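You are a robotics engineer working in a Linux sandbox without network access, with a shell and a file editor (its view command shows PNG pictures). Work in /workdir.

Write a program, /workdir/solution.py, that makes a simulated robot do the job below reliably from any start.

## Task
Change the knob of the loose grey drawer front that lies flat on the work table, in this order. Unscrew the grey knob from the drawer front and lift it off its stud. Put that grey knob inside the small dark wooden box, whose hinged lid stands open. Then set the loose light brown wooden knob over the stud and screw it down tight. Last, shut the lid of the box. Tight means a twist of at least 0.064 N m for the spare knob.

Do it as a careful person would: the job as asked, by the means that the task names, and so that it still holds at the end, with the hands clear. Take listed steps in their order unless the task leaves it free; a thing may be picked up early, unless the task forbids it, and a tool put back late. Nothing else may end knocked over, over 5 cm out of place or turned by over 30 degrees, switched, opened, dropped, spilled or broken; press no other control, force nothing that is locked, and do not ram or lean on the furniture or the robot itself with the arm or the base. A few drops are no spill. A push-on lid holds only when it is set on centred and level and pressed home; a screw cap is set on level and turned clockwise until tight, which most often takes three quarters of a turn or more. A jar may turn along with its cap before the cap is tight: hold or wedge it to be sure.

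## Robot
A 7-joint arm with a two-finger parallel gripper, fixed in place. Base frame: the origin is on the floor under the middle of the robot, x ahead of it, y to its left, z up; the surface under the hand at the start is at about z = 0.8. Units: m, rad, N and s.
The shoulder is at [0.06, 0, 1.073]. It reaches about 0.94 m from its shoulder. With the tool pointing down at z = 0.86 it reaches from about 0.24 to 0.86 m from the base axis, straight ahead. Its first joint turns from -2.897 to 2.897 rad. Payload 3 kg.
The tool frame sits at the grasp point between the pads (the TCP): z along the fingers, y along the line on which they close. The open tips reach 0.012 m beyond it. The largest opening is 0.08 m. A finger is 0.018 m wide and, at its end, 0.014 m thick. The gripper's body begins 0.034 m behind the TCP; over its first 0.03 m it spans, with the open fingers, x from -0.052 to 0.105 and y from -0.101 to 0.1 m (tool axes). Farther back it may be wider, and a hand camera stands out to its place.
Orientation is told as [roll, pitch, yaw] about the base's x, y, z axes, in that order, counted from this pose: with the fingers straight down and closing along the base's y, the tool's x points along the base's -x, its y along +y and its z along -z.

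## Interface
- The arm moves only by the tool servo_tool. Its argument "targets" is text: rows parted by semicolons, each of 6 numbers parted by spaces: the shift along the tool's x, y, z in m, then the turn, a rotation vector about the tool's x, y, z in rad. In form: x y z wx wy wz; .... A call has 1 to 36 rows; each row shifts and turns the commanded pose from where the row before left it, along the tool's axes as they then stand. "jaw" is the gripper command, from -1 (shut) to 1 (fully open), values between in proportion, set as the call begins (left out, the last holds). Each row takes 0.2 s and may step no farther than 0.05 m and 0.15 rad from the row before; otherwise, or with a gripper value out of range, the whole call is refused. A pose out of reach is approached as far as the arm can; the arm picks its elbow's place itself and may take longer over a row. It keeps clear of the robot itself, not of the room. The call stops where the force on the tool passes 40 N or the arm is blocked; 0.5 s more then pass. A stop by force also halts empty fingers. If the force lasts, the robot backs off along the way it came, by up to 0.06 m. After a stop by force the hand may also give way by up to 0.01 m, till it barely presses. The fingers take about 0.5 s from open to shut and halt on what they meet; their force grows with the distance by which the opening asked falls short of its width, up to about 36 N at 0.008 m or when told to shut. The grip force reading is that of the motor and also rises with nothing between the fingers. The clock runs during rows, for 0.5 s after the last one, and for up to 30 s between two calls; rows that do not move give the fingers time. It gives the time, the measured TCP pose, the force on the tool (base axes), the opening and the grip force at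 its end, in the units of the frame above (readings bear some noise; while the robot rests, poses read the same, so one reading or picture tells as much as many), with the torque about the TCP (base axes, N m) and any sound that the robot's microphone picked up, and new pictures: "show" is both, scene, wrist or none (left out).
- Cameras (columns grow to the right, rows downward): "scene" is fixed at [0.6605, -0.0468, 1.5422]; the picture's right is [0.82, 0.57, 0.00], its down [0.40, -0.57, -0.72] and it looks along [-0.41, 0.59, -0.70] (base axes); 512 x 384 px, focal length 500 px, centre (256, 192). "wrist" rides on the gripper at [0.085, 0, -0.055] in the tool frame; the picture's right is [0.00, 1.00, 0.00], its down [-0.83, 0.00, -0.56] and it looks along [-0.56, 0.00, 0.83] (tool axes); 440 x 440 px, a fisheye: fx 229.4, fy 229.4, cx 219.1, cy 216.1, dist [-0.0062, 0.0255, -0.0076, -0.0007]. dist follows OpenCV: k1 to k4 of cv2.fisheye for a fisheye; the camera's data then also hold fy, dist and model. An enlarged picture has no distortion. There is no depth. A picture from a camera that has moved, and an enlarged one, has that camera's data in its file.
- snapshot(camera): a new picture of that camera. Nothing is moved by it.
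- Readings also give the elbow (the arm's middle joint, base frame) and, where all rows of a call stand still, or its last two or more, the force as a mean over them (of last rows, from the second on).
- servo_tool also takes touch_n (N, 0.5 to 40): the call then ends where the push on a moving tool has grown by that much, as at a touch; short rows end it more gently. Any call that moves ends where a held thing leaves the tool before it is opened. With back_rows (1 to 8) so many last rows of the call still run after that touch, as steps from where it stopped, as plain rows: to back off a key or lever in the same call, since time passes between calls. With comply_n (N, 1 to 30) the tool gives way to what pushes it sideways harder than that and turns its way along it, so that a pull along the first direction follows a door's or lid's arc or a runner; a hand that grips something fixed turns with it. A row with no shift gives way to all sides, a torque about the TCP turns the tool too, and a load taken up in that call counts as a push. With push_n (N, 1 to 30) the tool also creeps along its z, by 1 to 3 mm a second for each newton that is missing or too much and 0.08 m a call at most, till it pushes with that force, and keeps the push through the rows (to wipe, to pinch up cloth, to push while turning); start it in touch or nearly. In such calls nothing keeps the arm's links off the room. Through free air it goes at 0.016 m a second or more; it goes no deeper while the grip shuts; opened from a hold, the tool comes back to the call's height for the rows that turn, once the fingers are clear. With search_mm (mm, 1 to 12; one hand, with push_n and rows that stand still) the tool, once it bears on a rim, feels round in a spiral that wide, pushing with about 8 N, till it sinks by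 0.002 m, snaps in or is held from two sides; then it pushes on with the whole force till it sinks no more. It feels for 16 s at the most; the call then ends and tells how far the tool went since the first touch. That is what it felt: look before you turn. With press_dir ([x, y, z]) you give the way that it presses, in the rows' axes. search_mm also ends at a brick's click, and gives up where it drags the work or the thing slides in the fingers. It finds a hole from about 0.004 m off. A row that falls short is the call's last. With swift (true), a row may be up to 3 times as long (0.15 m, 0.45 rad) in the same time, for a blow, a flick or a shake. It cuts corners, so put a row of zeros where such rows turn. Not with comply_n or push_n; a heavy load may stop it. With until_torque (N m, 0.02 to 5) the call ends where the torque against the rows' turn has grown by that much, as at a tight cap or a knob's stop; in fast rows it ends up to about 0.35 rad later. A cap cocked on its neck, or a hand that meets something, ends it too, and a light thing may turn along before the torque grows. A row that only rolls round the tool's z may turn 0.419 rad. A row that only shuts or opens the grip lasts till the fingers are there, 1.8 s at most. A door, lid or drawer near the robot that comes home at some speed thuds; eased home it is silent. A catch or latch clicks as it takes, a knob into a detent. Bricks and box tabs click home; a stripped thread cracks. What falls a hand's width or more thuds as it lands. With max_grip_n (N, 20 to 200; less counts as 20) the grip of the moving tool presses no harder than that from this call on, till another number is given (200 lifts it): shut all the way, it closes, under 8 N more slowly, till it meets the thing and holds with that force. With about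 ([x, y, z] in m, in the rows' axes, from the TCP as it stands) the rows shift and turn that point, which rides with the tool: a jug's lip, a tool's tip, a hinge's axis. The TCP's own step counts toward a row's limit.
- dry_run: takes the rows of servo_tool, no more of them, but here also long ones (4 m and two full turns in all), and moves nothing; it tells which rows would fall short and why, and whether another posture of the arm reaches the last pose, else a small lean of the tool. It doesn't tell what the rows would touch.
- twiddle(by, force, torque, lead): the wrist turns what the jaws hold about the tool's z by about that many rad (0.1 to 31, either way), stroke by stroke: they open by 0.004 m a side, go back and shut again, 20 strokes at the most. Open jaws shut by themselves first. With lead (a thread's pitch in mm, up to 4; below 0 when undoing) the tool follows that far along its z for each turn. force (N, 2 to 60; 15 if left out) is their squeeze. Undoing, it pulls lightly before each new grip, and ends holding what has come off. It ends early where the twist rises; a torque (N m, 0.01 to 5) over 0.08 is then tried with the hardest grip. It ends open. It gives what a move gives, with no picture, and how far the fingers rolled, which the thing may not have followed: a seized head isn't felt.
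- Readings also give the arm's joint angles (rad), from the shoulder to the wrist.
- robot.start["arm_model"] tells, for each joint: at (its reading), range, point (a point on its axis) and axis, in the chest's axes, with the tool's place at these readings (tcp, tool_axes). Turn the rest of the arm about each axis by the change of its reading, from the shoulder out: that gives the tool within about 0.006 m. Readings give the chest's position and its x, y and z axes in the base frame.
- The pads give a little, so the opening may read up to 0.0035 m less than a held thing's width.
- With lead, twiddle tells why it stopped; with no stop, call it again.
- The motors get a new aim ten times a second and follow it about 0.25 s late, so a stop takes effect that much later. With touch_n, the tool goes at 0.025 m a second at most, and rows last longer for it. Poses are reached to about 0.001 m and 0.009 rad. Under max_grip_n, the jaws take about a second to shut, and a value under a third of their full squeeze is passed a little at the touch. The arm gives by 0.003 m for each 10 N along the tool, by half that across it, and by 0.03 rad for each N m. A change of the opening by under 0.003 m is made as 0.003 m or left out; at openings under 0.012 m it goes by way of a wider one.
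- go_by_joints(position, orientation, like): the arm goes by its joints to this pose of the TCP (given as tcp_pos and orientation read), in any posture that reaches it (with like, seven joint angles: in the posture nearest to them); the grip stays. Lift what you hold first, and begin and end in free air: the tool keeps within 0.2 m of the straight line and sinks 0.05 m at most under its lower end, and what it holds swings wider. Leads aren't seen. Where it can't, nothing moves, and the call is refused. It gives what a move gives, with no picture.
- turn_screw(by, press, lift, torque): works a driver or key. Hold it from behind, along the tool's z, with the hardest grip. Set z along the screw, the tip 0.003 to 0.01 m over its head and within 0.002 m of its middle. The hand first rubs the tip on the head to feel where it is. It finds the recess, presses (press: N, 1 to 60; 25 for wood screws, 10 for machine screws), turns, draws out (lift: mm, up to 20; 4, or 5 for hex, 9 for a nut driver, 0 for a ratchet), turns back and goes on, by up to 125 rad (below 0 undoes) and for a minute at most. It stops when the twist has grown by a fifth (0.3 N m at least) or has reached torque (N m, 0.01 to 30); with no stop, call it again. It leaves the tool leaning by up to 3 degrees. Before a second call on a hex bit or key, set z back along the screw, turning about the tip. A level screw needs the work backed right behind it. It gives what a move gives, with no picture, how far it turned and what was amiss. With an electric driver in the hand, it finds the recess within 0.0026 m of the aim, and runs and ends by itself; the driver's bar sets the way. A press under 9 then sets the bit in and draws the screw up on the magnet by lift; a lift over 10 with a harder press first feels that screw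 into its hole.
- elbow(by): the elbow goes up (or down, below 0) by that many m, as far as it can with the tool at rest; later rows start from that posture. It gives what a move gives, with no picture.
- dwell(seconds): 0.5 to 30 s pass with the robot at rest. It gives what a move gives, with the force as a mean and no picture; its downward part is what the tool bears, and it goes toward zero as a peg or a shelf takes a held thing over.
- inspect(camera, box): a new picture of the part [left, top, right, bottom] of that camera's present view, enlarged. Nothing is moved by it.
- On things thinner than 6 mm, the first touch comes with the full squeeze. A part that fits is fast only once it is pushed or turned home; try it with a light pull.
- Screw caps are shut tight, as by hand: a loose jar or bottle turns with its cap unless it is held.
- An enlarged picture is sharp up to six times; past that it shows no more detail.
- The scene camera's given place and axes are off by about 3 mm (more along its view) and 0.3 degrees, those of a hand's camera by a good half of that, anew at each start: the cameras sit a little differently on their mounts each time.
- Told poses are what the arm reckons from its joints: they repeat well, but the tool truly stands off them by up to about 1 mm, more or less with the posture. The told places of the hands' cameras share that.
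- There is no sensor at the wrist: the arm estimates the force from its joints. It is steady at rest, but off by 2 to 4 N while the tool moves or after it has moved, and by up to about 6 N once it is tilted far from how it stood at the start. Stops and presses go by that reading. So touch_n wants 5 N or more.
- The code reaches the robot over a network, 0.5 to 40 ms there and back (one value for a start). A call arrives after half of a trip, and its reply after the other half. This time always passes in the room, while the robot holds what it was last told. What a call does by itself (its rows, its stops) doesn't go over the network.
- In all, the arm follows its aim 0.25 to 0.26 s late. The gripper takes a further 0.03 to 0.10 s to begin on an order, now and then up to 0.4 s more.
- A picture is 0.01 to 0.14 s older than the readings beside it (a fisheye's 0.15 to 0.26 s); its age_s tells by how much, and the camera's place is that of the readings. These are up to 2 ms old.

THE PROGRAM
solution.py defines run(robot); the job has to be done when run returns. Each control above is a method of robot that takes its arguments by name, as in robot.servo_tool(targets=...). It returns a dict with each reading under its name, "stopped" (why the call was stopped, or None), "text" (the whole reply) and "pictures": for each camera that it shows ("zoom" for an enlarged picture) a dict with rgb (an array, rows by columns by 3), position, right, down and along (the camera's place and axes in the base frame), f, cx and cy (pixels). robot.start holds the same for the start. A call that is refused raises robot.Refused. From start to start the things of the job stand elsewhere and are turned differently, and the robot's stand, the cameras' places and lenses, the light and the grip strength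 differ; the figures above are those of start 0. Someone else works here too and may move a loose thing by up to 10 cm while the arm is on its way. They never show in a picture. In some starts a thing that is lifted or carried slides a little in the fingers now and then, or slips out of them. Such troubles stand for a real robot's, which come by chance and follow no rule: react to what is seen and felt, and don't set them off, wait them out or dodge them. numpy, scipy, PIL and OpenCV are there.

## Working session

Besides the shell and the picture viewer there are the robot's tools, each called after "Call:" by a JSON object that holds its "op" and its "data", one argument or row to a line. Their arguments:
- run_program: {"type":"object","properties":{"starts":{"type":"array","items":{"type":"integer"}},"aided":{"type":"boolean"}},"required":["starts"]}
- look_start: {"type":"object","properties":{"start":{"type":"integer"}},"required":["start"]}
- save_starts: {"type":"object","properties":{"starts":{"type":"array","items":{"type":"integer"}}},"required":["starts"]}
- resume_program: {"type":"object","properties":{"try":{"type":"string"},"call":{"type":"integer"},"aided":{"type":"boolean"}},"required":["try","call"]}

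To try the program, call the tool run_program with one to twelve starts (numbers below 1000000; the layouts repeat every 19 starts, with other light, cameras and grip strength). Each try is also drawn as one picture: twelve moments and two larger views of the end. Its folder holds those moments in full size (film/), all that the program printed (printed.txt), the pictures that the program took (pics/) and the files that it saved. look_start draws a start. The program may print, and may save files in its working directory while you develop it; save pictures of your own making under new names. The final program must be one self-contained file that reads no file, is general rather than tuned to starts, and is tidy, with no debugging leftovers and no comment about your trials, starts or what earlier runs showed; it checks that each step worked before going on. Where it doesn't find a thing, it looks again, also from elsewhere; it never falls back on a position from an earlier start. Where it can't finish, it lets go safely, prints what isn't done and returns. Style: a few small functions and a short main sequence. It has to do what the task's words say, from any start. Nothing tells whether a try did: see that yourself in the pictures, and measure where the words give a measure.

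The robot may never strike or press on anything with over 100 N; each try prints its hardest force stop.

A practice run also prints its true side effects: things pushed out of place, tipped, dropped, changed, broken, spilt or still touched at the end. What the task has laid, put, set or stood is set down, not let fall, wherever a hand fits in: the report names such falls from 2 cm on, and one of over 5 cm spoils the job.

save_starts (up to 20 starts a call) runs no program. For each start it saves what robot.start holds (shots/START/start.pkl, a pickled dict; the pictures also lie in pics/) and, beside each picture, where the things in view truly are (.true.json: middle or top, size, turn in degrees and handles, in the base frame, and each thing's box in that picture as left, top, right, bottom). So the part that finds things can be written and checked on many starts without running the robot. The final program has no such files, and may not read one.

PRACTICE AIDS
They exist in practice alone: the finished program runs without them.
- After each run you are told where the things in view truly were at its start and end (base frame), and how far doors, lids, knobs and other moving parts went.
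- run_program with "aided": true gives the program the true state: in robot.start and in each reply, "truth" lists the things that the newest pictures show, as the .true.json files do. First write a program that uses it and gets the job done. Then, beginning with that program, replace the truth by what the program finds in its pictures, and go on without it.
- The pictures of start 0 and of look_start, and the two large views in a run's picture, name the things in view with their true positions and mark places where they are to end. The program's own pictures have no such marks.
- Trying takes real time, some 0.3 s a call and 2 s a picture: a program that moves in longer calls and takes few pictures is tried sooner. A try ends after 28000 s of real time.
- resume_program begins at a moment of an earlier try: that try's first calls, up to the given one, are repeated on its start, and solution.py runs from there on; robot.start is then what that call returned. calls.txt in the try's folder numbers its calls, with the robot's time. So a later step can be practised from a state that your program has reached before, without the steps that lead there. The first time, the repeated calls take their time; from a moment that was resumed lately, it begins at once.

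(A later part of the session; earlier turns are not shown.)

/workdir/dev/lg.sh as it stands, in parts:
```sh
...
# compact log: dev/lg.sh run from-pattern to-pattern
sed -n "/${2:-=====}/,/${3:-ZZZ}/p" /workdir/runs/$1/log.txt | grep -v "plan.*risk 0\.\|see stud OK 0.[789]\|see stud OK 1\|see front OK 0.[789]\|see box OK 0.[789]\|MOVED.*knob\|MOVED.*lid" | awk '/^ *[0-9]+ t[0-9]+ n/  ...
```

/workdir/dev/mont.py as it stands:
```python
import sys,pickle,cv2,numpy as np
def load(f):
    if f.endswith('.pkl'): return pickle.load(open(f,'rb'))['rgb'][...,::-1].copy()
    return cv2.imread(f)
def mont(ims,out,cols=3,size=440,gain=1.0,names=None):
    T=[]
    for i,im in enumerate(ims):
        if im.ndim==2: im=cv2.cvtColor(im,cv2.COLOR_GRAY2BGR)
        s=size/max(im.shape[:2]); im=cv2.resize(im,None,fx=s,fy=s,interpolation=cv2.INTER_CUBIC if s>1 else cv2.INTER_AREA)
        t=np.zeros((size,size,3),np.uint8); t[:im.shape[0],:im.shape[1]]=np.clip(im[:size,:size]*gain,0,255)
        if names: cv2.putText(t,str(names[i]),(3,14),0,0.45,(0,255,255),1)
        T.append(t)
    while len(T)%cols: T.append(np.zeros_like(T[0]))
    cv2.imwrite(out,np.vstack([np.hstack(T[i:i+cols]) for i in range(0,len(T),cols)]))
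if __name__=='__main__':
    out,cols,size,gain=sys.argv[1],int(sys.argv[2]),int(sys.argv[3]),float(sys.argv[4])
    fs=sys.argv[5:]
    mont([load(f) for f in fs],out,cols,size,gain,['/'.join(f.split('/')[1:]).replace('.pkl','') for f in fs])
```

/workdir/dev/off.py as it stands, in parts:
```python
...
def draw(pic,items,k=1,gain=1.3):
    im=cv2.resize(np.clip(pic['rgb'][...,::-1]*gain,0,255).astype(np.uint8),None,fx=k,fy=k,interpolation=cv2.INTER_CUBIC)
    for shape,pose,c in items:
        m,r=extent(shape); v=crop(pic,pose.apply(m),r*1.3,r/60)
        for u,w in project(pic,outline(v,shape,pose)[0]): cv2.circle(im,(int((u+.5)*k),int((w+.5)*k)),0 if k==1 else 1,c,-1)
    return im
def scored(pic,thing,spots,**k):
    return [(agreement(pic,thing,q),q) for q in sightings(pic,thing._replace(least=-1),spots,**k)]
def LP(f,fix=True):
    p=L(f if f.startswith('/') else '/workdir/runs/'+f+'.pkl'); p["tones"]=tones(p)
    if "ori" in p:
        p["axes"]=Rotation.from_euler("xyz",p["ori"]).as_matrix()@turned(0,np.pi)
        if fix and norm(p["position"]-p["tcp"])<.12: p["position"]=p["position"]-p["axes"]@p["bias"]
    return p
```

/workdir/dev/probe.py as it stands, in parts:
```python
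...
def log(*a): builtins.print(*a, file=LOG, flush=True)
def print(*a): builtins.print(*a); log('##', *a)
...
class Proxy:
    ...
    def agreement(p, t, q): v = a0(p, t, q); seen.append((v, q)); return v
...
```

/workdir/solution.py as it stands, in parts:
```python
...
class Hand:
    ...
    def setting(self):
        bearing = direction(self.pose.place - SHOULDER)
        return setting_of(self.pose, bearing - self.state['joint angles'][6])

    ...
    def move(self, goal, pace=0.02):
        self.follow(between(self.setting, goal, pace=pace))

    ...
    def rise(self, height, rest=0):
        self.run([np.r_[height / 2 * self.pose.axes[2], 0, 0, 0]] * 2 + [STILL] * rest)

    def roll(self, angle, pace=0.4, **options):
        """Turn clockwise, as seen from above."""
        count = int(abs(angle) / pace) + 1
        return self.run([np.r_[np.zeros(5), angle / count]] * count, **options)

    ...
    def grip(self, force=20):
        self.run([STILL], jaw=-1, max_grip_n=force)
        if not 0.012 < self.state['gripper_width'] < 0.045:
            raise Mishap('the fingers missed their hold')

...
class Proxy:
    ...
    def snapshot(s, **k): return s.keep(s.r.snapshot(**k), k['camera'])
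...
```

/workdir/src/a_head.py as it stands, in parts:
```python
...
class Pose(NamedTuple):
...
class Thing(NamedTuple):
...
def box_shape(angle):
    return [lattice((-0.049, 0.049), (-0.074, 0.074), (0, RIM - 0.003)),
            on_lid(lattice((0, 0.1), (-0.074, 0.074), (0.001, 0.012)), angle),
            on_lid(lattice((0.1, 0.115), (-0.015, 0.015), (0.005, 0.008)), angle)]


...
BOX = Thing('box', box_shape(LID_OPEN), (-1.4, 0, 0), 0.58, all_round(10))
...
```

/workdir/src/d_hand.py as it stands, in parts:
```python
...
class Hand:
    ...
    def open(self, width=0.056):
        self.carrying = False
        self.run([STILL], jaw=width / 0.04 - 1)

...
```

```bash
cd /workdir; grep -n "twist 0.22" -B26 -A5 runs/019_start2/log.txt | sed -n 1,33p | sed 's/; the commanded.*//; s/  */ /g' | cut -c1-190; echo; grep -n "twist 0.16" -B36 -A3 runs/019_start14/log.txt | sed 's/; the commanded.*//; s/  */ /g' | cut -c1-190
```

```text
334-273 t488 n5 {'touch_n': 7} [0.213, 0.6165, 0.8672] [0.004, -0.005, 2.975] F [1.0, -2.2, -1.6] T -0.03 w 0.0344 q7 -1.18 stopped in row 4: the force on the tool changed by as much as was 
335-274 pic p28 zoom
336- see held OK 0.80/0.00 err 1.6 -0.7 -0.0 tilt 0/0
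337-275 t493 n20 [0.2163, 0.6185, 0.8667] [0.012, -0.014, 0.974] F [-1.6, 2.7, 5.7] T 0.04 w 0.0344 q7 0.644 
338-276 t494 n5 [0.218, 0.618, 0.8707] [0.01, -0.012, 0.974] F [-2.45, -0.65, -5.15] M T 0.06 w 0.0344 q7 0.639 
339-277 t495 n2 [0.2181, 0.6181, 0.8665] [0.01, -0.012, 0.974] F [-0.4, -3.5, 4.2] T 0.13 w 0.0344 q7 0.642 
340-278 t497 n5 [0.218, 0.6179, 0.871] [0.01, -0.012, 0.974] F [-0.83, -0.04, -4.67] M T 0.01 w 0.0344 q7 0.639 
341-279 t498 n2 [0.2182, 0.618, 0.8666] [0.01, -0.014, 0.974] F [1.1, -1.9, 2.9] T 0.1 w 0.0344 q7 0.641 
342-280 t498 n1 {'jaw': 0.3999999999999999} [0.2181, 0.6179, 0.8645] [0.01, -0.014, 0.974] F [0.64, -1.33, 2.16] M T 0.16 w 0.0564 q7 0.642 
343-281 t500 n5 [0.2182, 0.6172, 0.905] [0.01, -0.014, 0.974] F [-0.3, -1.5, -0.6] T 0.15 w 0.0564 q7 0.611 
344- plan 25 risk 0.00 top 0.854 to [ 0.21 0.62 0.85 4.18 -0. 0. ] 0.1s
345- plan 27 risk 0.00 top 0.905 to [0.21 0.62 0.91 4.18 0. 0. ] 0.1s
346-282 t506 n28 [0.2153, 0.618, 0.9045] [0.003, -0.005, -2.107] F [-0.4, -1.3, 1.3] T 0.06 w 0.0564 q7 -2.328 
347-283 t508 n3 [0.2145, 0.6189, 0.9049] [-0.003, 0.0, -2.108] F [0.8, -1.3, 1.4] T 0.08 w 0.0564 q7 -2.327 
348-284 pic p29 zoom
349- see spare OK 1.01/0.00 err 1.7 -1.0 -0.3 tilt 0/0
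350-285 t511 n13 {'touch_n': 7} [0.2192, 0.6161, 0.8654] [-0.003, 0.0, -2.108] F [-0.5, -2.1, 0.5] T 0.12 w 0.0564 q7 -2.313 
351-286 t512 n1 {'jaw': -1, 'max_grip_n': 20} [0.2189, 0.6156, 0.8655] [0.0, -0.002, -2.108] F [-0.87, -1.44, 1.19] M T 0.04 w 0.0344 q7 -2.311 
352-287 t513 n2 [0.2189, 0.6156, 0.8655] [-0.001, 0.0, -2.108] F [-0.6, -3.3, 5.5] T 0.04 w 0.0344 q7 -2.311 
353-288 t516 n16 {'until_torque': 0.2} [0.2189, 0.6153, 0.8651] [-0.002, 0.002, 1.88] F [-1.6, -0.3, -0.6] T 0.33 w 0.0344 q7 -0.187 stopped in row 10: the torque grew by the amount asked
354-289 t517 n2 [0.2189, 0.6153, 0.8651] [-0.002, 0.002, 1.88] F [-1.1, -1.4, 3.2] T 0.32 w 0.0344 q7 -0.185 
355-290 t518 n2 [0.2189, 0.6153, 0.8651] [-0.002, 0.002, 1.848] F [-1.9, -1.0, 3.5] T 0.29 w 0.0344 q7 -0.159 
356-291 t519 n2 [0.2188, 0.6153, 0.8651] [0.0, 0.002, 1.819] F [-0.6, -1.1, 2.5] T 0.27 w 0.0344 q7 -0.134 
357-292 t520 n2 [0.2188, 0.6153, 0.8651] [0.004, 0.002, 1.789] F [0.2, 0.2, 5.8] T 0.21 w 0.0344 q7 -0.108 
358-293 t521 n2 [0.2188, 0.6154, 0.865] [0.002, 0.0, 1.759] F [0.0, 0.0, 3.4] T 0.23 w 0.0344 q7 -0.08 
359-294 t522 n2 [0.2188, 0.6154, 0.865] [0.003, 0.0, 1.725] F [-1.1, -1.2, 3.0] T 0.18 w 0.0344 q7 -0.052 
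360: twist 0.22
361-295 t523 n1 {'jaw': 0.3999999999999999} [0.2189, 0.6154, 0.865] [0.003, 0.0, 1.725] F [-0.44, -0.13, -0.81] M T 0.18 w 0.0556 q7 -0.052 
362- plan 6 risk 0.00 top 0.905 to [0.22 0.62 0.91 1.73 0. 0. ] 0.0s
363-296 t525 n7 [0.2189, 0.6163, 0.9031] [-0.007, 0.002, 1.726] F [0.3, -1.0, -1.4] T -0.04 w 0.0556 q7 -0.073 
364-297 t526 n3 [0.2189, 0.6152, 0.9048] [0.002, 0.003, 1.725] F [-0.4, -0.4, 0.9] T -0.02 w 0.0556 q7 -0.082 
365-298 pic p30 zoom
--

647-546 t999 n1 [0.2878, 0.6266, 0.8548] [-0.004, 0.009, -2.105] F [-1.2, 1.7, -0.1] T 0.02 w 0.0555 q7 -2.311 
648-547 t1001 n1 {'jaw': -1, 'max_grip_n': 20} [0.2877, 0.6267, 0.8548] [-0.004, 0.009, -2.112] F [-1.3, 1.31, 0.88] M T 0.01 w 0.0349 q7 -2.306 
649-548 t1002 n2 [0.2877, 0.6267, 0.8548] [-0.004, 0.009, -2.112] F [-1.5, 0.4, 5.1] T 0.02 w 0.0349 q7 -2.306 
650-549 t1002 n16 {'until_torque': 0.2} [0.2875, 0.6266, 0.8536] [-0.003, 0.007, -2.271] F [2.4, 0.6, -0.4] T 0.06 w 0.0346 q7 -2.149 stopped in row 2: the torque grew by the amount asked
651-550 t1003 n2 [0.2875, 0.6266, 0.8535] [-0.003, 0.009, -2.274] F [2.3, -0.3, 2.1] T 0.06 w 0.0346 q7 -2.145 
652-551 t1004 n2 [0.2875, 0.6266, 0.8535] [-0.003, 0.007, -2.306] F [2.1, -0.2, 2.8] T 0.11 w 0.0346 q7 -2.114 
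653-552 t1005 n2 [0.2875, 0.6266, 0.8535] [-0.003, 0.007, -2.335] F [-0.1, 1.1, 2.8] T 0.05 w 0.0346 q7 -2.084 
654-553 t1006 n2 [0.2875, 0.6266, 0.8535] [-0.003, 0.009, -2.365] F [0.7, 1.4, 3.1] T 0.18 w 0.0346 q7 -2.054 
655-554 t1007 n2 [0.2875, 0.6266, 0.8535] [-0.004, 0.009, -2.395] F [0.5, 1.6, 4.0] T 0.13 w 0.0346 q7 -2.025 
656-555 t1008 n2 [0.2875, 0.6266, 0.8535] [-0.003, 0.009, -2.426] F [0.2, 1.6, 3.7] T -0.04 w 0.0346 q7 -1.995 
657- twist 0.08
658-556 t1009 n1 {'jaw': 0.3999999999999999} [0.2873, 0.6265, 0.8522] [-0.002, 0.009, -2.424] F [0.84, 1.67, 0.96] M T -0.05 w 0.0555 q7 -1.993 
659-557 t1010 n2 [0.2875, 0.6264, 0.8548] [-0.002, 0.009, -2.426] F [1.3, 0.7, -1.2] T -0.08 w 0.0555 q7 -1.995 
660-558 t1010 n1 [0.2879, 0.6261, 0.8543] [-0.003, 0.009, -2.107] F [-1.2, 0.8, 0.9] T -0.13 w 0.0555 q7 -2.311 
661-559 t1012 n1 {'jaw': -1, 'max_grip_n': 20} [0.2877, 0.6261, 0.8546] [-0.004, 0.007, -2.114] F [-1.09, 1.32, 0.88] M T 0.04 w 0.0349 q7 -2.306 
662-560 t1013 n2 [0.2876, 0.6261, 0.8546] [-0.004, 0.009, -2.114] F [-1.3, 0.4, 5.0] T 0.04 w 0.0349 q7 -2.306 
663-561 t1014 n16 {'until_torque': 0.2} [0.2875, 0.6264, 0.8535] [-0.002, 0.009, -2.208] F [0.0, -1.2, 0.5] T -0.01 w 0.0346 q7 -2.211 stopped in row 2: the torque grew by the amount asked
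664-562 t1014 n2 [0.2875, 0.6264, 0.8535] [-0.004, 0.009, -2.21] F [-0.3, -1.2, 2.4] T -0.03 w 0.0346 q7 -2.21 
665-563 t1015 n2 [0.2875, 0.6265, 0.8535] [-0.005, 0.009, -2.237] F [-0.5, -0.5, 3.5] T -0.08 w 0.0346 q7 -2.18 
666-564 t1016 n2 [0.2875, 0.6265, 0.8535] [-0.007, 0.009, -2.267] F [-0.9, -0.2, 3.9] T -0.02 w 0.0346 q7 -2.152 
667-565 t1017 n2 [0.2875, 0.6265, 0.8535] [-0.009, 0.009, -2.294] F [-1.1, 0.4, 3.4] T 0.15 w 0.0346 q7 -2.126 
668-566 t1018 n2 [0.2875, 0.6265, 0.8534] [-0.005, 0.012, -2.326] F [-1.1, 0.1, 2.7] T 0.11 w 0.0346 q7 -2.091 
669-567 t1019 n2 [0.2875, 0.6266, 0.8534] [-0.005, 0.007, -2.356] F [-1.1, -0.2, 3.4] T -0.04 w 0.0346 q7 -2.065 
670- twist 0.05
671-568 t1020 n1 {'jaw': 0.3999999999999999} [0.2876, 0.6264, 0.8522] [-0.005, 0.007, -2.356] F [-1.81, -0.56, 2.05] M T 0.02 w 0.0555 q7 -2.065 
672-569 t1021 n2 [0.2877, 0.6265, 0.8548] [-0.005, 0.007, -2.356] F [-1.2, 0.1, 0.6] T 0.06 w 0.0555 q7 -2.066 
673-570 t1022 n1 [0.2876, 0.6264, 0.8547] [-0.005, 0.007, -2.108] F [-0.2, 1.7, -0.2] T -0.17 w 0.0555 q7 -2.313 
674-571 t1023 n1 {'jaw': -1, 'max_grip_n': 20} [0.2877, 0.6263, 0.8546] [-0.005, 0.007, -2.115] F [0.01, 1.47, 0.22] M T -0.28 w 0.035 q7 -2.306 
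675-572 t1024 n2 [0.2877, 0.6263, 0.8546] [-0.005, 0.007, -2.115] F [0.0, 0.5, 4.5] T -0.28 w 0.035 q7 -2.306 
676-573 t1025 n16 {'until_torque': 0.2} [0.2877, 0.6266, 0.854] [-0.005, 0.007, -2.199] F [0.1, 1.4, 1.3] T -0.07 w 0.0346 q7 -2.22 stopped in row 2: the torque grew by the amount asked
677-574 t1026 n2 [0.2877, 0.6266, 0.854] [-0.005, 0.009, -2.201] F [0.2, 0.7, 3.4] T -0.07 w 0.0346 q7 -2.218 
678-575 t1027 n2 [0.2877, 0.6267, 0.8539] [-0.007, 0.009, -2.232] F [-0.2, 0.0, 3.2] T -0.09 w 0.0346 q7 -2.189 
679-576 t1028 n2 [0.2876, 0.6267, 0.8539] [-0.009, 0.009, -2.26] F [-0.3, 0.1, 3.4] T 0.17 w 0.0346 q7 -2.161 
680-577 t1028 n2 [0.2876, 0.6267, 0.8539] [-0.011, 0.009, -2.29] F [0.5, -0.7, 3.1] T 0.16 w 0.0346 q7 -2.133 
681-578 t1029 n2 [0.2876, 0.6268, 0.8538] [-0.005, 0.007, -2.323] F [1.4, 0.3, 4.2] T 0.26 w 0.0346 q7 -2.098 
682-579 t1030 n2 [0.2877, 0.6267, 0.8538] [-0.008, 0.007, -2.354] F [0.4, 0.4, 5.3] T 0.06 w 0.0346 q7 -2.068 
683: twist 0.16
684-580 t1031 n1 {'jaw': 0.3999999999999999} [0.2878, 0.6268, 0.8527] [-0.008, 0.007, -2.354] F [-0.02, 1.07, 3.29] M T -0.01 w 0.0555 q7 -2.068 
685- plan 7 risk 0.00 top 0.905 to [0.29 0.63 0.91 3.93 0. 0. ] 0.0s
686-581 t1033 n8 [0.2874, 0.626, 0.9046] [0.002, -0.002, -2.354] F [0.3, 1.2, -0.8] T -0.07 w 0.0555 q7 -2.082 
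```

```bash
cd /workdir; cat > dev/o23.py <<'E'
import re,sys,glob
for f in sorted(sum([glob.glob(f'/workdir/runs/{a}/log.txt') for a in sys.argv[1:]],[])):
    L=open(f).read().split('\n'); print(f[14:-8]); tot=0; on=False; prev=None
    for i,l in enumerate(L):
        if '===== screw_on' in l: on=True
        if on and 'until_torque' in l:
            q=lambda s: float(re.search(r'q7 (\S+)',s)[1]); tot+=q(l)-q(L[i-1])
        if on and l.startswith('   twist'):
            T=lambda s: float(re.search(r' T (\S+)',s)[1]); tot+=.15
            z=re.search(r'\[[^\]]*, ([\d.]+)\]',L[i+1].split('}')[1])[1]
            print(f'  turns {tot/6.283:5.2f} z {z} pre {T(L[i-8]):5.2f} stop {T(L[i-7]):5.2f} |',' '.join(f'{T(L[k]):5.2f}' for k in range(i-6,i)),f'| open {T(L[i+1]):5.2f} drop {T(L[i-1])-T(L[i+1]):5.2f}')
E
python3 dev/o23.py '019*'
```

```text
019_start0
  turns  0.08 z 0.8656 pre -0.05 stop  0.18 |  0.19  0.14 -0.05  0.09  0.11 -0.01 | open -0.03 drop  0.02
  turns  1.48 z 0.8611 pre -0.04 stop  0.00 |  0.00 -0.07 -0.01  0.05  0.05  0.21 | open  0.20 drop  0.01
  turns  3.72 z 0.8616 pre -0.09 stop  0.08 |  0.07  0.12 -0.01  0.03 -0.09  0.02 | open  0.02 drop  0.00
  turns  6.84 z 0.8576 pre -0.11 stop -0.04 | -0.02  0.13  0.07  0.09  0.02  0.00 | open -0.01 drop  0.01
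  turns  7.33 z 0.8564 pre -0.04 stop  0.01 |  0.02  0.12  0.01  0.06  0.00  0.13 | open  0.11 drop  0.02
  turns  7.42 z 0.8571 pre -0.12 stop  0.00 | -0.01  0.02 -0.06 -0.02  0.18  0.04 | open  0.04 drop  0.00
  turns 13.42 z 0.8529 pre  0.03 stop  0.03 |  0.02  0.08  0.22  0.15  0.11  0.15 | open  0.04 drop  0.11
  turns 13.46 z 0.8506 pre  0.16 stop  0.10 | -0.02  0.10  0.07  0.09  0.21  0.11 | open -0.06 drop  0.17
  turns 13.50 z 0.8532 pre -0.15 stop  0.14 |  0.19  0.28  0.15  0.25  0.09  0.11 | open  0.01 drop  0.10
  turns 13.54 z 0.852 pre -0.03 stop  0.23 |  0.21  0.07  0.12  0.16  0.15  0.17 | open  0.04 drop  0.13
  turns 13.57 z 0.8512 pre -0.11 stop  0.02 |  0.04  0.18  0.10  0.06  0.05  0.19 | open  0.09 drop  0.10
  turns 13.61 z 0.852 pre -0.05 stop -0.09 | -0.07 -0.07  0.00  0.08  0.18  0.15 | open  0.05 drop  0.10
  turns 13.65 z 0.8524 pre  0.07 stop  0.11 |  0.11  0.19  0.19  0.09  0.13  0.03 | open -0.12 drop  0.15
  turns 13.71 z 0.8515 pre  0.04 stop  0.16 |  0.16  0.09  0.19  0.14 -0.01  0.17 | open  0.04 drop  0.13
  turns 13.74 z 0.8518 pre -0.21 stop  0.10 |  0.12  0.18  0.36  0.24  0.21  0.20 | open  0.06 drop  0.14
019_start13
  turns  5.33 z 0.8603 pre -0.13 stop -0.02 | -0.03 -0.05 -0.07 -0.09 -0.08 -0.04 | open -0.05 drop  0.01
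  turns  5.62 z 0.8586 pre -0.10 stop -0.11 | -0.12 -0.12 -0.07 -0.08 -0.09 -0.06 | open -0.06 drop  0.00
  turns  5.83 z 0.858 pre -0.08 stop  0.09 |  0.09  0.03  0.10  0.07  0.09  0.09 | open  0.08 drop  0.01
  turns  8.71 z 0.8567 pre -0.13 stop  0.03 |  0.00 -0.02 -0.01 -0.01  0.06  0.06 | open  0.06 drop  0.00
  turns 13.52 z 0.8537 pre -0.08 stop -0.01 | -0.03  0.08  0.07  0.05  0.12  0.10 | open  0.00 drop  0.10
  turns 13.57 z 0.8515 pre -0.01 stop  0.04 | -0.03  0.04  0.09  0.13  0.13  0.11 | open  0.01 drop  0.10
  turns 13.62 z 0.8505 pre -0.15 stop  0.05 |  0.09  0.16  0.14  0.13  0.30  0.36 | open  0.01 drop  0.35
019_start14
  turns  3.37 z 0.8609 pre -0.22 stop -0.20 | -0.21 -0.11 -0.04  0.04  0.05  0.01 | open  0.01 drop  0.00
  turns  8.38 z 0.8576 pre -0.17 stop  0.00 |  0.01 -0.12 -0.04 -0.13  0.01 -0.02 | open -0.03 drop  0.01
  turns  9.85 z 0.8579 pre -0.12 stop -0.07 | -0.06 -0.08 -0.03 -0.04 -0.12 -0.03 | open -0.03 drop  0.00
  turns 13.28 z 0.8547 pre -0.23 stop  0.04 |  0.04 -0.20 -0.20 -0.09 -0.01 -0.06 | open -0.07 drop  0.01
  turns 14.70 z 0.8531 pre -0.04 stop -0.05 |  0.00 -0.04  0.09 -0.11 -0.04 -0.03 | open -0.13 drop  0.10
  turns 14.76 z 0.8505 pre  0.07 stop  0.03 |  0.03  0.01  0.10  0.11  0.12  0.18 | open  0.04 drop  0.14
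  turns 14.81 z 0.8515 pre  0.00 stop -0.11 | -0.13  0.02  0.06  0.06 -0.18 -0.10 | open  0.05 drop -0.15
  turns 14.86 z 0.8522 pre  0.02 stop  0.06 |  0.06  0.11  0.05  0.18  0.13 -0.04 | open -0.05 drop  0.01
  turns 14.89 z 0.8522 pre  0.04 stop -0.01 | -0.03 -0.08 -0.02  0.15  0.11 -0.04 | open  0.02 drop -0.06
  turns 14.93 z 0.8527 pre -0.28 stop -0.07 | -0.07 -0.09  0.17  0.16  0.26  0.06 | open -0.01 drop  0.07
019_start15
  turns  2.81 z 0.8619 pre -0.07 stop  0.08 |  0.09  0.09  0.11  0.03  0.01  0.07 | open  0.05 drop  0.02
  turns  3.63 z 0.8598 pre -0.06 stop  0.06 |  0.06  0.08  0.01  0.09  0.00 -0.04 | open -0.05 drop  0.01
  turns  4.94 z 0.8587 pre -0.05 stop -0.03 | -0.03 -0.07 -0.07 -0.11 -0.07 -0.02 | open -0.02 drop  0.00
  turns  6.24 z 0.8573 pre -0.17 stop  0.19 |  0.19  0.19  0.26  0.27  0.24  0.23 | open  0.21 drop  0.02
  turns  9.32 z 0.8562 pre -0.09 stop  0.09 |  0.09  0.09  0.13  0.11  0.12  0.15 | open  0.14 drop  0.01
  turns  9.89 z 0.8537 pre  0.01 stop  0.19 |  0.20  0.16  0.17  0.12  0.08  0.03 | open  0.03 drop  0.00
  turns 11.33 z 0.8526 pre -0.06 stop  0.06 |  0.06  0.09  0.12  0.11  0.04  0.00 | open -0.01 drop  0.01
  turns 12.02 z 0.8519 pre -0.05 stop -0.01 | -0.04  0.01  0.05  0.01  0.03  0.05 | open  0.04 drop  0.01
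  turns 13.39 z 0.8512 pre  0.15 stop  0.10 |  0.12  0.15  0.17  0.17  0.20  0.18 | open  0.09 drop  0.09
019_start2
  turns  0.36 z 0.865 pre  0.04 stop  0.33 |  0.32  0.29  0.27  0.21  0.23  0.18 | open  0.18 drop  0.00
  turns  1.36 z 0.8613 pre -0.01 stop  0.11 |  0.10  0.05  0.05  0.07  0.06  0.09 | open  0.08 drop  0.01
  turns  1.75 z 0.8606 pre  0.03 stop -0.03 | -0.02  0.02  0.02  0.04  0.07  0.06 | open  0.06 drop  0.00
  turns  1.81 z 0.861 pre -0.07 stop  0.15 |  0.18  0.27  0.23  0.25  0.22  0.18 | open  0.17 drop  0.01
  turns  5.05 z 0.8613 pre  0.12 stop  0.31 |  0.31  0.24  0.24  0.18  0.16  0.22 | open  0.20 drop  0.02
  turns  6.76 z 0.8577 pre  0.05 stop  0.18 |  0.17  0.15  0.14  0.12  0.17  0.21 | open  0.19 drop  0.02
  turns  9.46 z 0.8572 pre  0.03 stop  0.07 |  0.07  0.05  0.04  0.09  0.14  0.16 | open  0.14 drop  0.02
  turns 12.32 z 0.8534 pre  0.10 stop  0.08 |  0.07  0.06  0.02  0.02  0.05  0.08 | open  0.07 drop  0.01
  turns 12.56 z 0.8523 pre -0.01 stop  0.21 |  0.21  0.13  0.10  0.12  0.18  0.20 | open  0.18 drop  0.02
  turns 13.48 z 0.8522 pre  0.22 stop  0.12 |  0.14  0.25  0.25  0.24  0.26  0.20 | open  0.11 drop  0.09
019_start6
  turns 13.56 z 0.8506 pre -0.04 stop  0.05 |  0.06  0.01  0.10  0.13  0.14  0.05 | open -0.04 drop  0.09
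  turns 13.60 z 0.8521 pre -0.05 stop -0.10 | -0.10 -0.03  0.05  0.04  0.07 -0.04 | open -0.10 drop  0.06
  turns 13.70 z 0.8526 pre  0.01 stop -0.03 | -0.02  0.09  0.06  0.12  0.21  0.17 | open -0.06 drop  0.23
  turns 13.72 z 0.85 pre  0.04 stop  0.06 |  0.04  0.07  0.05  0.07  0.01  0.09 | open  0.04 drop  0.05
  turns 13.77 z 0.8513 pre -0.02 stop  0.00 | -0.05  0.13  0.13  0.17  0.04  0.08 | open  0.04 drop  0.04
  turns 13.86 z 0.8502 pre  0.07 stop -0.08 | -0.09  0.03  0.08  0.18  0.20  0.27 | open  0.05 drop  0.22
```

```bash
cd /workdir; grep -n "twist 0.25" -A4 runs/019_start0/log.txt | cut -c1-150; cat src/[a-d]_*.py > solution.py; cat >> solution.py <<'E'

def run(robot):
    hand = Hand(robot); z = 0.8535; base = hand.setting.copy(); base[2] = z; base[4:] = 0
    def yaws():
        t = {t['name']: t for t in robot.snapshot(camera='scene')['truth']}
        f, k = t.get('spare drawer front', {}), t.get('spare knob', {})
        return f.get('yaw'), k.get('yaw'), f.get('centre')
    print(yaws())
    for press, pace, angle in [(p, pc, a) for pc, a in ((.02, .12), (.28, .55)) for p in (.002, .004, .006, .002, .004, .006)]:
        t = {t['name']: t for t in robot.snapshot(camera='scene')['truth']}
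        base[:2] = t['spare drawer front']['centre'][:2]
        hand.move(base); hand.grip(); hand.rise(-press); f0 = hand.state['contact_force'][2]
        hand.roll(angle, pace=pace); t1 = hand.state['torque'][2]; f = hand.state['contact_force'][2]
        hand.open(); t2 = hand.state['torque'][2]
        print(press, pace, 'F', f0, f, 'drop %.2f' % (t1 - t2), yaws())
E
```

```text
659:   twist 0.25
660-580 t941 n1 {'jaw': 0.3999999999999999} [0.2566, 0.5822, 0.8518] [0.007, 0.007, -2.409] F [0.18, 1.31, 2.39] M T 0.06 w 0.0565 q7 -2.155  
661-   plan 7 risk 0.00 top 0.905 to [0.25 0.58 0.91 3.87 0.   0.  ] 0.0s
662-581 t943 n8  [0.2502, 0.5807, 0.9035] [0.003, 0.002, -2.417] F [0.0, -0.8, -0.2]  T -0.15 w 0.0565 q7 -2.19  
663-582 t944 n3  [0.2511, 0.5806, 0.9055] [0.005, 0.0, -2.408] F [0.3, -0.4, 0.2]  T 0.0 w 0.0565 q7 -2.203  
```

Call:
{"op": "resume_program", "data": {
  "try": "019_start0",
  "call": 582,
  "aided": true
}}

```text
start 0: the program ran to its end; ended at 1028 s after 85 calls; force stops 0; side effects: none; picture: runs/020_start0/film.png
truly, at the start (base frame, m): spare drawer front middle [0.251, 0.583, 0.82], turned 135.0 degrees; wooden knob middle [0.251, 0.583, 0.845], turned 135.0 degrees; keepsake box middle [0.518, 0.392, 0.837], turned 55.0 degrees; keepsake box lid middle [0.464, 0.43, 0.925], turned to 100.0 degrees (shut 0.0, open 100.0); linen spray bottle trigger middle [0.495, 0.707, 0.98], turned to -0.0 degrees (shut 0.0, open 20.0)
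truly, at the end (base frame, m): spare drawer front middle [0.246, 0.578, 0.82], turned 106.0 degrees; wooden knob middle [0.523, 0.383, 0.825], turned 172.0 degrees; keepsake box middle [0.518, 0.392, 0.837], turned 55.0 degrees; keepsake box lid middle [0.464, 0.43, 0.925], turned to 100.0 degrees (shut 0.0, open 100.0); spare knob middle [0.246, 0.578, 0.845], turned 76.0 degrees; cleaning sponge middle [0.29, 0.771, 0.816]; linen spray bottle trigger middle [0.495, 0.707, 0.98], turned to -0.0 degrees (shut 0.0, open 20.0); linen spray bottle middle [0.516, 0.728, 0.912], turned 45.0 degrees; desk fan speed dial middle [0.385, 0.873, 0.847], turned to 0.0 degrees (shut 0.0, open 120.0); pressing mat middle [0.039, 0.902, 0.806], turned 45.0 degrees; linen dresser mat middle [0.039, 0.904, 0.813], its own corners [[0.044, 0.668, 0.815], [0.257, 0.875, 0.813], [0.037, 1.117, 0.815], [-0.176, 0.912, 0.813]], 100% lying open; desk fan middle [0.435, 0.923, 0.999], turned -45.0 degrees; paint brush middle [0.661, 0.562, 0.808], turned 133.0 degrees; desk fan vanes middle [0.406, 0.893, 1.065], turned to 0.0 degrees (shut 0.0, open 180.0); wood chip middle [0.611, 0.364, 0.802], turned 150.0 degrees; surface cleaner bottle trigger middle [0.589, 0.773, 1.025], turned to -0.0 degrees (shut 0.0, open 20.0)
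truly, parts that move: keepsake box lid turns from 0 (shut) to 100 (open) degrees: 100 at the start, 100 to 100 on the way, 100 at the end; linen spray bottle trigger turns from 0 (shut) to 20 (open) degrees: -0 at the start, -0 to -0 on the way, -0 at the end; desk fan vanes turns from 0 (shut) to 180 (open) degrees: 0 at the start, 0 to 0 on the way, 0 at the end; surface cleaner bottle trigger turns from 0 (shut) to 20 (open) degrees: -0 at the start, -0 to -0 on the way, -0 at the end; desk fan speed dial turns from 0 (shut) to 120 (open) degrees: 0 at the start, 0 to 0 on the way, 0 at the end
(122.0, 95.0, [0.248, 0.575, 0.82])
0.002 0.02 F 5.0 5.3 drop 0.46 (122.0, 93.0, [0.247, 0.575, 0.82])
0.004 0.02 F 9.0 9.3 drop 0.33 (122.0, 93.0, [0.247, 0.576, 0.82])
0.006 0.02 F 14.4 13.7 drop 0.53 (122.0, 93.0, [0.247, 0.576, 0.82])
0.002 0.02 F 5.9 5.0 drop 0.43 (122.0, 92.0, [0.246, 0.576, 0.82])
0.004 0.02 F 9.3 6.1 drop 0.46 (122.0, 92.0, [0.246, 0.576, 0.82])
0.006 0.02 F 13.0 12.6 drop 0.39 (122.0, 92.0, [0.246, 0.576, 0.82])
0.002 0.28 F 5.5 0.9 drop 0.39 (120.0, 90.0, [0.247, 0.576, 0.82])
0.004 0.28 F 8.2 5.3 drop 0.23 (119.0, 89.0, [0.247, 0.576, 0.82])
0.006 0.28 F 14.0 5.0 drop 0.30 (118.0, 88.0, [0.246, 0.576, 0.82])
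0.002 0.28 F 4.9 3.3 drop 0.09 (111.0, 81.0, [0.248, 0.577, 0.82])
0.004 0.28 F 10.7 4.6 drop 0.31 (109.0, 79.0, [0.247, 0.577, 0.82])
0.006 0.28 F 15.3 5.2 drop 0.28 (106.0, 76.0, [0.246, 0.578, 0.82])
```

```bash
cd /workdir; for s in 0 14 6; do grep "until_torque" runs/019_start$s/log.txt | grep -v asked | sed 's/.*F \[[^,]*, [^,]*, \([^]]*\)\].*/\1/' | tr '\n' ' '; echo; done; echo; grep -n "held thing" -B9 -A4 runs/019_start14/log.txt | sed 's/; the commanded.*//; s/  */ /g' | cut -c1-170
```

```text
4.4 4.1 4.9 4.9 5.3 2.2 3.8 3.8 3.5 4.0 2.5 3.1 1.6 5.6 3.3 2.5 3.5 3.0 3.2 
2.7 3.8 3.0 5.3 4.4 3.6 4.1 5.1 5.6 5.6 3.3 4.3 3.2 4.0 2.7 4.6 1.9 5.4 4.6 2.8 3.6 
2.7 4.1 5.6 1.5 3.1 3.2 4.8 4.4 2.5 5.1 3.4 5.3 3.8 2.8 2.5 3.4 3.0 2.6 1.8 2.6 3.3 4.1 

231-212 t357 n1 {'jaw': 0.3999999999999999} [0.2871, 0.6204, 0.8617] [-0.002, 0.002, -2.114] F [-0.44, -0.58, 1.39] M T 0.08 w 0.0555 q7 -2.337 
232-213 t358 n2 [0.287, 0.6203, 0.8639] [-0.002, 0.002, -2.114] F [-0.3, -1.3, 1.0] T 0.1 w 0.0555 q7 -2.337 
233-214 t360 n11 [0.286, 0.6197, 0.8632] [0.004, 0.0, -0.04] F [-2.3, 0.2, -0.9] T 0.12 w 0.0555 q7 1.682 
234-215 t362 n1 {'jaw': -1, 'max_grip_n': 20} [0.2869, 0.62, 0.8639] [0.005, 0.0, -0.028] F [-1.14, 0.3, 0.17] M T 0.18 w 0.0347 q7 1.67 
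235-216 t363 n2 [0.2869, 0.62, 0.8639] [0.005, -0.002, -0.028] F [-1.1, -1.6, 4.8] T 0.17 w 0.0347 q7 1.67 
236-217 t365 n11 [0.2864, 0.6199, 0.8623] [-0.003, 0.002, -2.105] F [-0.1, -0.1, 1.8] T -0.01 w 0.0346 q7 -2.344 
237-218 t367 n5 [0.2862, 0.6197, 0.8692] [-0.003, 0.002, -2.112] F [-0.03, -0.08, -0.74] M T -0.15 w 0.0346 q7 -2.34 
238-219 t368 n5 [0.2862, 0.6201, 0.8767] [-0.003, 0.002, -2.112] F [-0.98, -0.09, -0.31] M T -0.07 w 0.0346 q7 -2.342 
239-220 t370 n5 [0.2871, 0.6199, 0.8849] [-0.003, 0.002, -2.112] F [-0.6, 0.12, -1.81] M T 0.05 w 0.0346 q7 -2.347 
240:221 t371 n5 [0.2872, 0.6197, 0.892] [-0.003, 0.002, -2.112] F [-1.77, 1.73, -0.9] M T -0.1 w 0.015 q7 -2.349 stopped in row 5: the held thing left the tool
241:## unscrew: stopped in row 5: the held thing left the tool
242-222 t373 n1 {'jaw': 0.3999999999999999} [0.2872, 0.6197, 0.892] [-0.003, 0.002, -2.112] F [-1.83, 1.76, -0.92] M T -0.1 w 0.0563 q7 -2.349 
243-223 t374 n3 [0.287, 0.6197, 0.9] [-0.003, 0.002, -2.112] F [-2.1, 0.3, -1.0] T -0.08 w 0.0563 q7 -2.353 
244- plan 25 risk 0.00 top 0.854 to [ 0.29 0.62 0.85 4.17 -0. 0. ] 0.1s
245- plan 35 risk 0.00 top 1.040 to [ 0.29 0.62 1.04 -0.03 0. 0. ] 0.1s
--
259-234 t400 n5 [0.2867, 0.6231, 0.869] [-0.007, 0.002, -2.112] F [-0.86, -0.15, -0.78] M T -0.12 w 0.035 q7 -2.351 
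260-235 t401 n5 [0.2871, 0.6231, 0.8768] [-0.007, 0.002, -2.112] F [-0.78, -0.01, 1.19] M T -0.13 w 0.035 q7 -2.354 
261-236 t403 n5 [0.2871, 0.6231, 0.8847] [-0.007, 0.002, -2.112] F [0.07, -1.29, 0.82] M T 0.2 w 0.035 q7 -2.358 
262-237 t404 n5 [0.2868, 0.6232, 0.8915] [-0.007, 0.002, -2.112] F [0.62, -0.39, 0.38] M T 0.01 w 0.035 q7 -2.361 
263-===== stow bias [0. 0. 0.]
264- MOVED wooden knob [0.286, 0.62, 0.857] -95.0 -> [0.286, 0.623, 0.886] 145.0 1 None
265-238 pic p14 scene
266- see box OK 0.69/0.00 err 0.6 -1.0 0.0
267- plan 36 risk 0.00 top 0.935 to [ 0.5 0.44 0.94 1.13 0. -0. ] 0.3s
268:239 t411 n36 [0.3978, 0.4164, 0.9272] [-0.004, -0.004, 1.791] F [-0.4, -0.1, 0.0] T -0.11 w 0.0114 q7 -0.349 stopped in row 27: the held thing left the tool
269:## stow: stopped in row 27: the held thing left the tool
270-240 t412 n1 {'jaw': 0.3999999999999999} [0.398, 0.4162, 0.9273] [-0.004, -0.004, 1.789] F [-0.13, 0.07, -0.16] M T 0.01 w 0.0563 q7 -0.349 
271-241 t413 n2 [0.398, 0.4162, 0.9273] [-0.004, -0.004, 1.789] F [-0.18, 0.11, -0.18] M T 0.01 w 0.0563 q7 -0.349 
272- plan 15 risk 0.00 top 1.050 to [0.54 0.53 1.05 1.13 0. 0. ] 0.1s
273-242 t417 n16 [0.5391, 0.5267, 1.0492] [0.002, -0.002, 1.136] F [-2.1, -0.4, -0.2] T -0.02 w 0.0563 q7 0.021 
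--
698-589 pic p43 wrist
699- see box OK 0.84/0.32 err 1.6 0.3 0.0
700-590 pic p44 zoom
701- see inbox OK 0.61/0.00 err 1.9 1.3 -0.1 tilt 69/68
702- plan 4 risk 0.00 top 1.050 to [0.54 0.53 1.03 1.13 0. 0. ] 0.0s
703-591 t1050 n5 [0.5441, 0.5325, 1.0301] [0.0, 0.002, 1.128] F [0.7, -1.1, 2.1] T 0.06 w 0.0555 q7 0.134 
704-592 t1052 n3 [0.5448, 0.531, 1.0301] [0.0, 0.0, 1.136] F [0.3, 0.5, 0.5] T -0.01 w 0.0555 q7 0.124 
705-593 t1054 n12 {'touch_n': 7} [0.5442, 0.5324, 0.9896] [0.0, 0.002, 1.136] F [1.4, -0.2, 1.1] T -0.04 w 0.0555 q7 0.141 
706-594 t1057 n1 {'jaw': -1, 'max_grip_n': 20} [0.5441, 0.5324, 0.9896] [0.0, 0.002, 1.136] F [0.71, -0.5, 1.04] M T -0.05 w 0.0298 q7 0.143 
707:595 t1062 n25 [0.4886, 0.4131, 0.9203] [0.0, 0.0, 1.133] F [2.5, 0.0, 2.0] T -0.02 w 0.0 q7 0.281 ['heard: thud'] stopped in row 23: the held thing left the tool
708:## shut_lid: stopped in row 23: the held thing left the tool
709-596 t1064 n1 {'jaw': 0.3999999999999999} [0.4882, 0.4135, 0.9194] [0.0, 0.0, 1.133] F [2.0, 0.17, 2.37] M T 0.13 w 0.0562 q7 0.283 
710-597 t1064 n2 [0.4882, 0.4135, 0.9195] [0.0, 0.0, 1.134] F [1.84, 0.02, 2.45] M T 0.13 w 0.0562 q7 0.283 
711- plan 9 risk 0.00 top 1.050 to [0.54 0.53 1.05 1.13 0. 0. ] 0.0s
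712-598 t1067 n10 [0.5413, 0.5248, 1.0503] [0.0, 0.0, 1.134] F [-0.1, 0.8, 0.6] T 0.08 w 0.0562 q7 0.126 
```

```bash
cd /workdir; cat > dev/o24.py <<'E'
exec(open('/workdir/dev/off.py').read())
import re
ims=[]
for f in sorted(sum([glob.glob(f'/workdir/runs/{a}/log.txt') for a in sys.argv[1:]],[])):
    L_=open(f).read()
    if '===== shut_lid' not in L_: continue
    ps=re.findall(r'pic (p\d+) wrist',L_.split('===== shut_lid')[1])[:3]
    for n in ps[:1]+ps[2:]:
        p=LP(f[14:-7]+n); box=Pose(*p['known']['box']); shut=BOX._replace(shape=box_shape(0))
        s2=scored(p,shut._replace(stances=[Pose(np.zeros(3),box.axes)]),[box.place],reach=.015)
        print(f[14:-8],n,'shut %.2f open %.2f'%(agreement(p,shut,box),agreement(p,BOX,box)),'refined %.2f'%s2[0][0], 'edges %.2f %.2f'%tuple(agreement(p,t._replace(colour=(0,0,0)),box) for t in (shut,BOX)))
    ims.append(draw(p,[(shut.shape,box,(0,255,0))])[20:300,80:360])
ims+=[ims[0]*0]*(-len(ims)%4)
cv2.imwrite('/tmp/a.png',np.vstack([np.hstack(ims[i:i+4]) for i in range(0,len(ims),4)]))
E
python3 dev/o24.py '019*' '016*' '017*'
```

```text
016_start4 p31 shut 0.56 open 0.85 refined 0.53 edges 0.28 0.40
016_start4 p34 shut 0.50 open 0.29 refined 0.54 edges 0.34 0.18
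017_start22 p138 shut 0.62 open 0.75 refined 0.58 edges 0.30 0.32
017_start22 p141 shut 0.58 open 0.22 refined 0.65 edges 0.32 0.11
019_start0 p31 shut 0.52 open 0.77 refined 0.43 edges 0.24 0.37
019_start0 p34 shut 0.54 open 0.28 refined 0.57 edges 0.37 0.16
019_start13 p35 shut 0.64 open 0.88 refined 0.55 edges 0.30 0.45
019_start13 p38 shut 0.58 open 0.33 refined 0.63 edges 0.35 0.18
019_start14 p42 shut 0.65 open 0.82 refined 0.64 edges 0.34 0.39
019_start14 p45 shut 0.50 open 0.24 refined 0.61 edges 0.30 0.17
019_start15 p39 shut 0.49 open 0.87 refined 0.48 edges 0.25 0.41
019_start15 p42 shut 0.52 open 0.26 refined 0.53 edges 0.36 0.16
019_start2 p43 shut 0.55 open 0.75 refined 0.50 edges 0.24 0.38
019_start2 p46 shut 0.45 open 0.21 refined 0.44 edges 0.30 0.09
019_start6 p37 shut 0.55 open 0.85 refined 0.46 edges 0.26 0.41
019_start6 p40 shut 0.59 open 0.30 refined 0.59 edges 0.38 0.17
```

View /tmp/a.png

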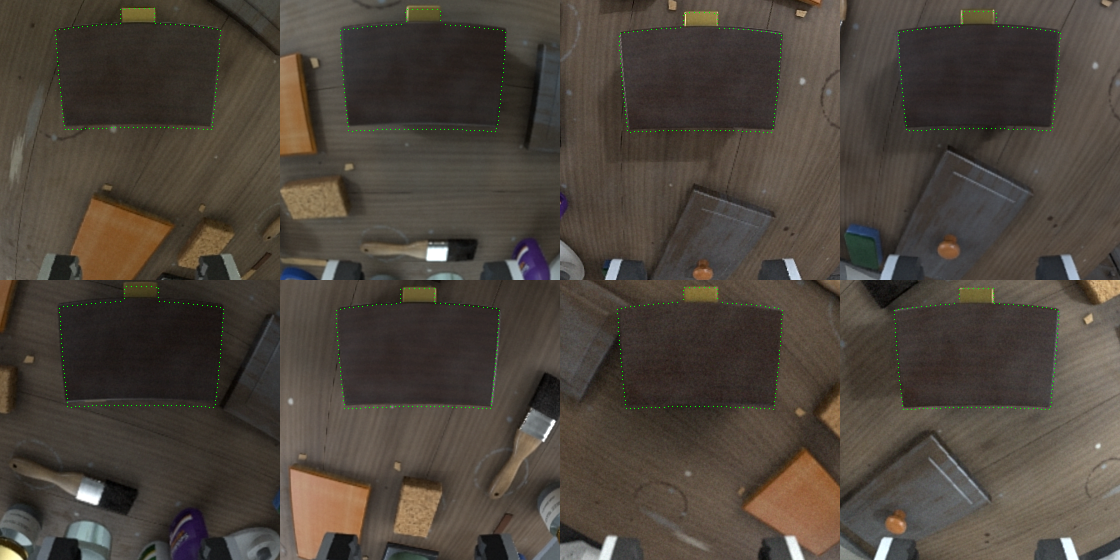

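```bash
cd /workdir; cat > dev/o24.py <<'E'
exec(open('/workdir/dev/off.py').read())
import re
for f in sorted(sum([glob.glob(f'/workdir/runs/{a}/log.txt') for a in sys.argv[1:]],[])):
    L_=open(f).read()
    if '===== shut_lid' not in L_: continue
    ps=re.findall(r'pic (p\d+) wrist',L_.split('===== shut_lid')[1])[:3]
    print(f[14:-8],end=' ')
    for n in ps[:1]+ps[2:]:
        p=LP(f[14:-7]+n); box=Pose(*p['known']['box'])
        for col in (1,1.5,0),(0.8,2,0):
            T=Thing('tab',box_shape(0)[2:],col,.6,[Pose(np.zeros(3),box.axes)])
            s=scored(p,T,[box.place],reach=.01); print(n,'%.2f'%s[0][0] if s else None,end=' ')
        print('|',end=' ')
    print()
E
python3 dev/o24.py '019*' '016*' '017*'
```

```text
016_start4 p31 -0.02 p31 -0.01 | p34 0.01 p34 0.02 | 
017_start22 p138 0.01 p138 0.01 | p141 0.36 p141 0.39 | 
019_start0 p31 -0.03 p31 -0.03 | p34 -0.01 p34 -0.02 | 
019_start13 p35 0.03 p35 0.03 | p38 -0.05 p38 -0.05 | 
019_start14 p42 0.06 p42 0.06 | p45 0.39 p45 0.41 | 
019_start15 p39 0.05 p39 0.05 | p42 0.02 p42 0.02 | 
019_start2 p43 0.04 p43 0.04 | p46 0.00 p46 0.01 | 
019_start6 p37 0.03 p37 0.04 | p40 0.01 p40 0.01 | 
```

```bash
cd /workdir; sed -i "s/T=Thing('tab',box_shape(0)\[2:\]/T=Thing('tab',[lattice((-.0075,.0075),(-.015,.015),(0,.003))]/; s/s=scored(p,T,\[box.place\],reach=.01)/s=scored(p,T,[box.apply(on_lid((.1075,0,.005),0))],reach=.01)/" dev/o24.py; python3 dev/o24.py '019*' '016*' '017*'
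```

```text
016_start4 p31 0.18 p31 0.18 | p34 0.90 p34 0.92 | 
017_start22 p138 0.19 p138 0.18 | p141 0.77 p141 0.84 | 
019_start0 p31 0.22 p31 0.21 | p34 0.85 p34 0.88 | 
019_start13 p35 0.17 p35 0.17 | p38 0.73 p38 0.80 | 
019_start14 p42 0.17 p42 0.17 | p45 0.81 p45 0.85 | 
019_start15 p39 0.13 p39 0.12 | p42 0.87 p42 0.85 | 
019_start2 p43 0.16 p43 0.16 | p46 0.79 p46 0.83 | 
019_start6 p37 0.17 p37 0.16 | p40 0.70 p40 0.77 | 
```

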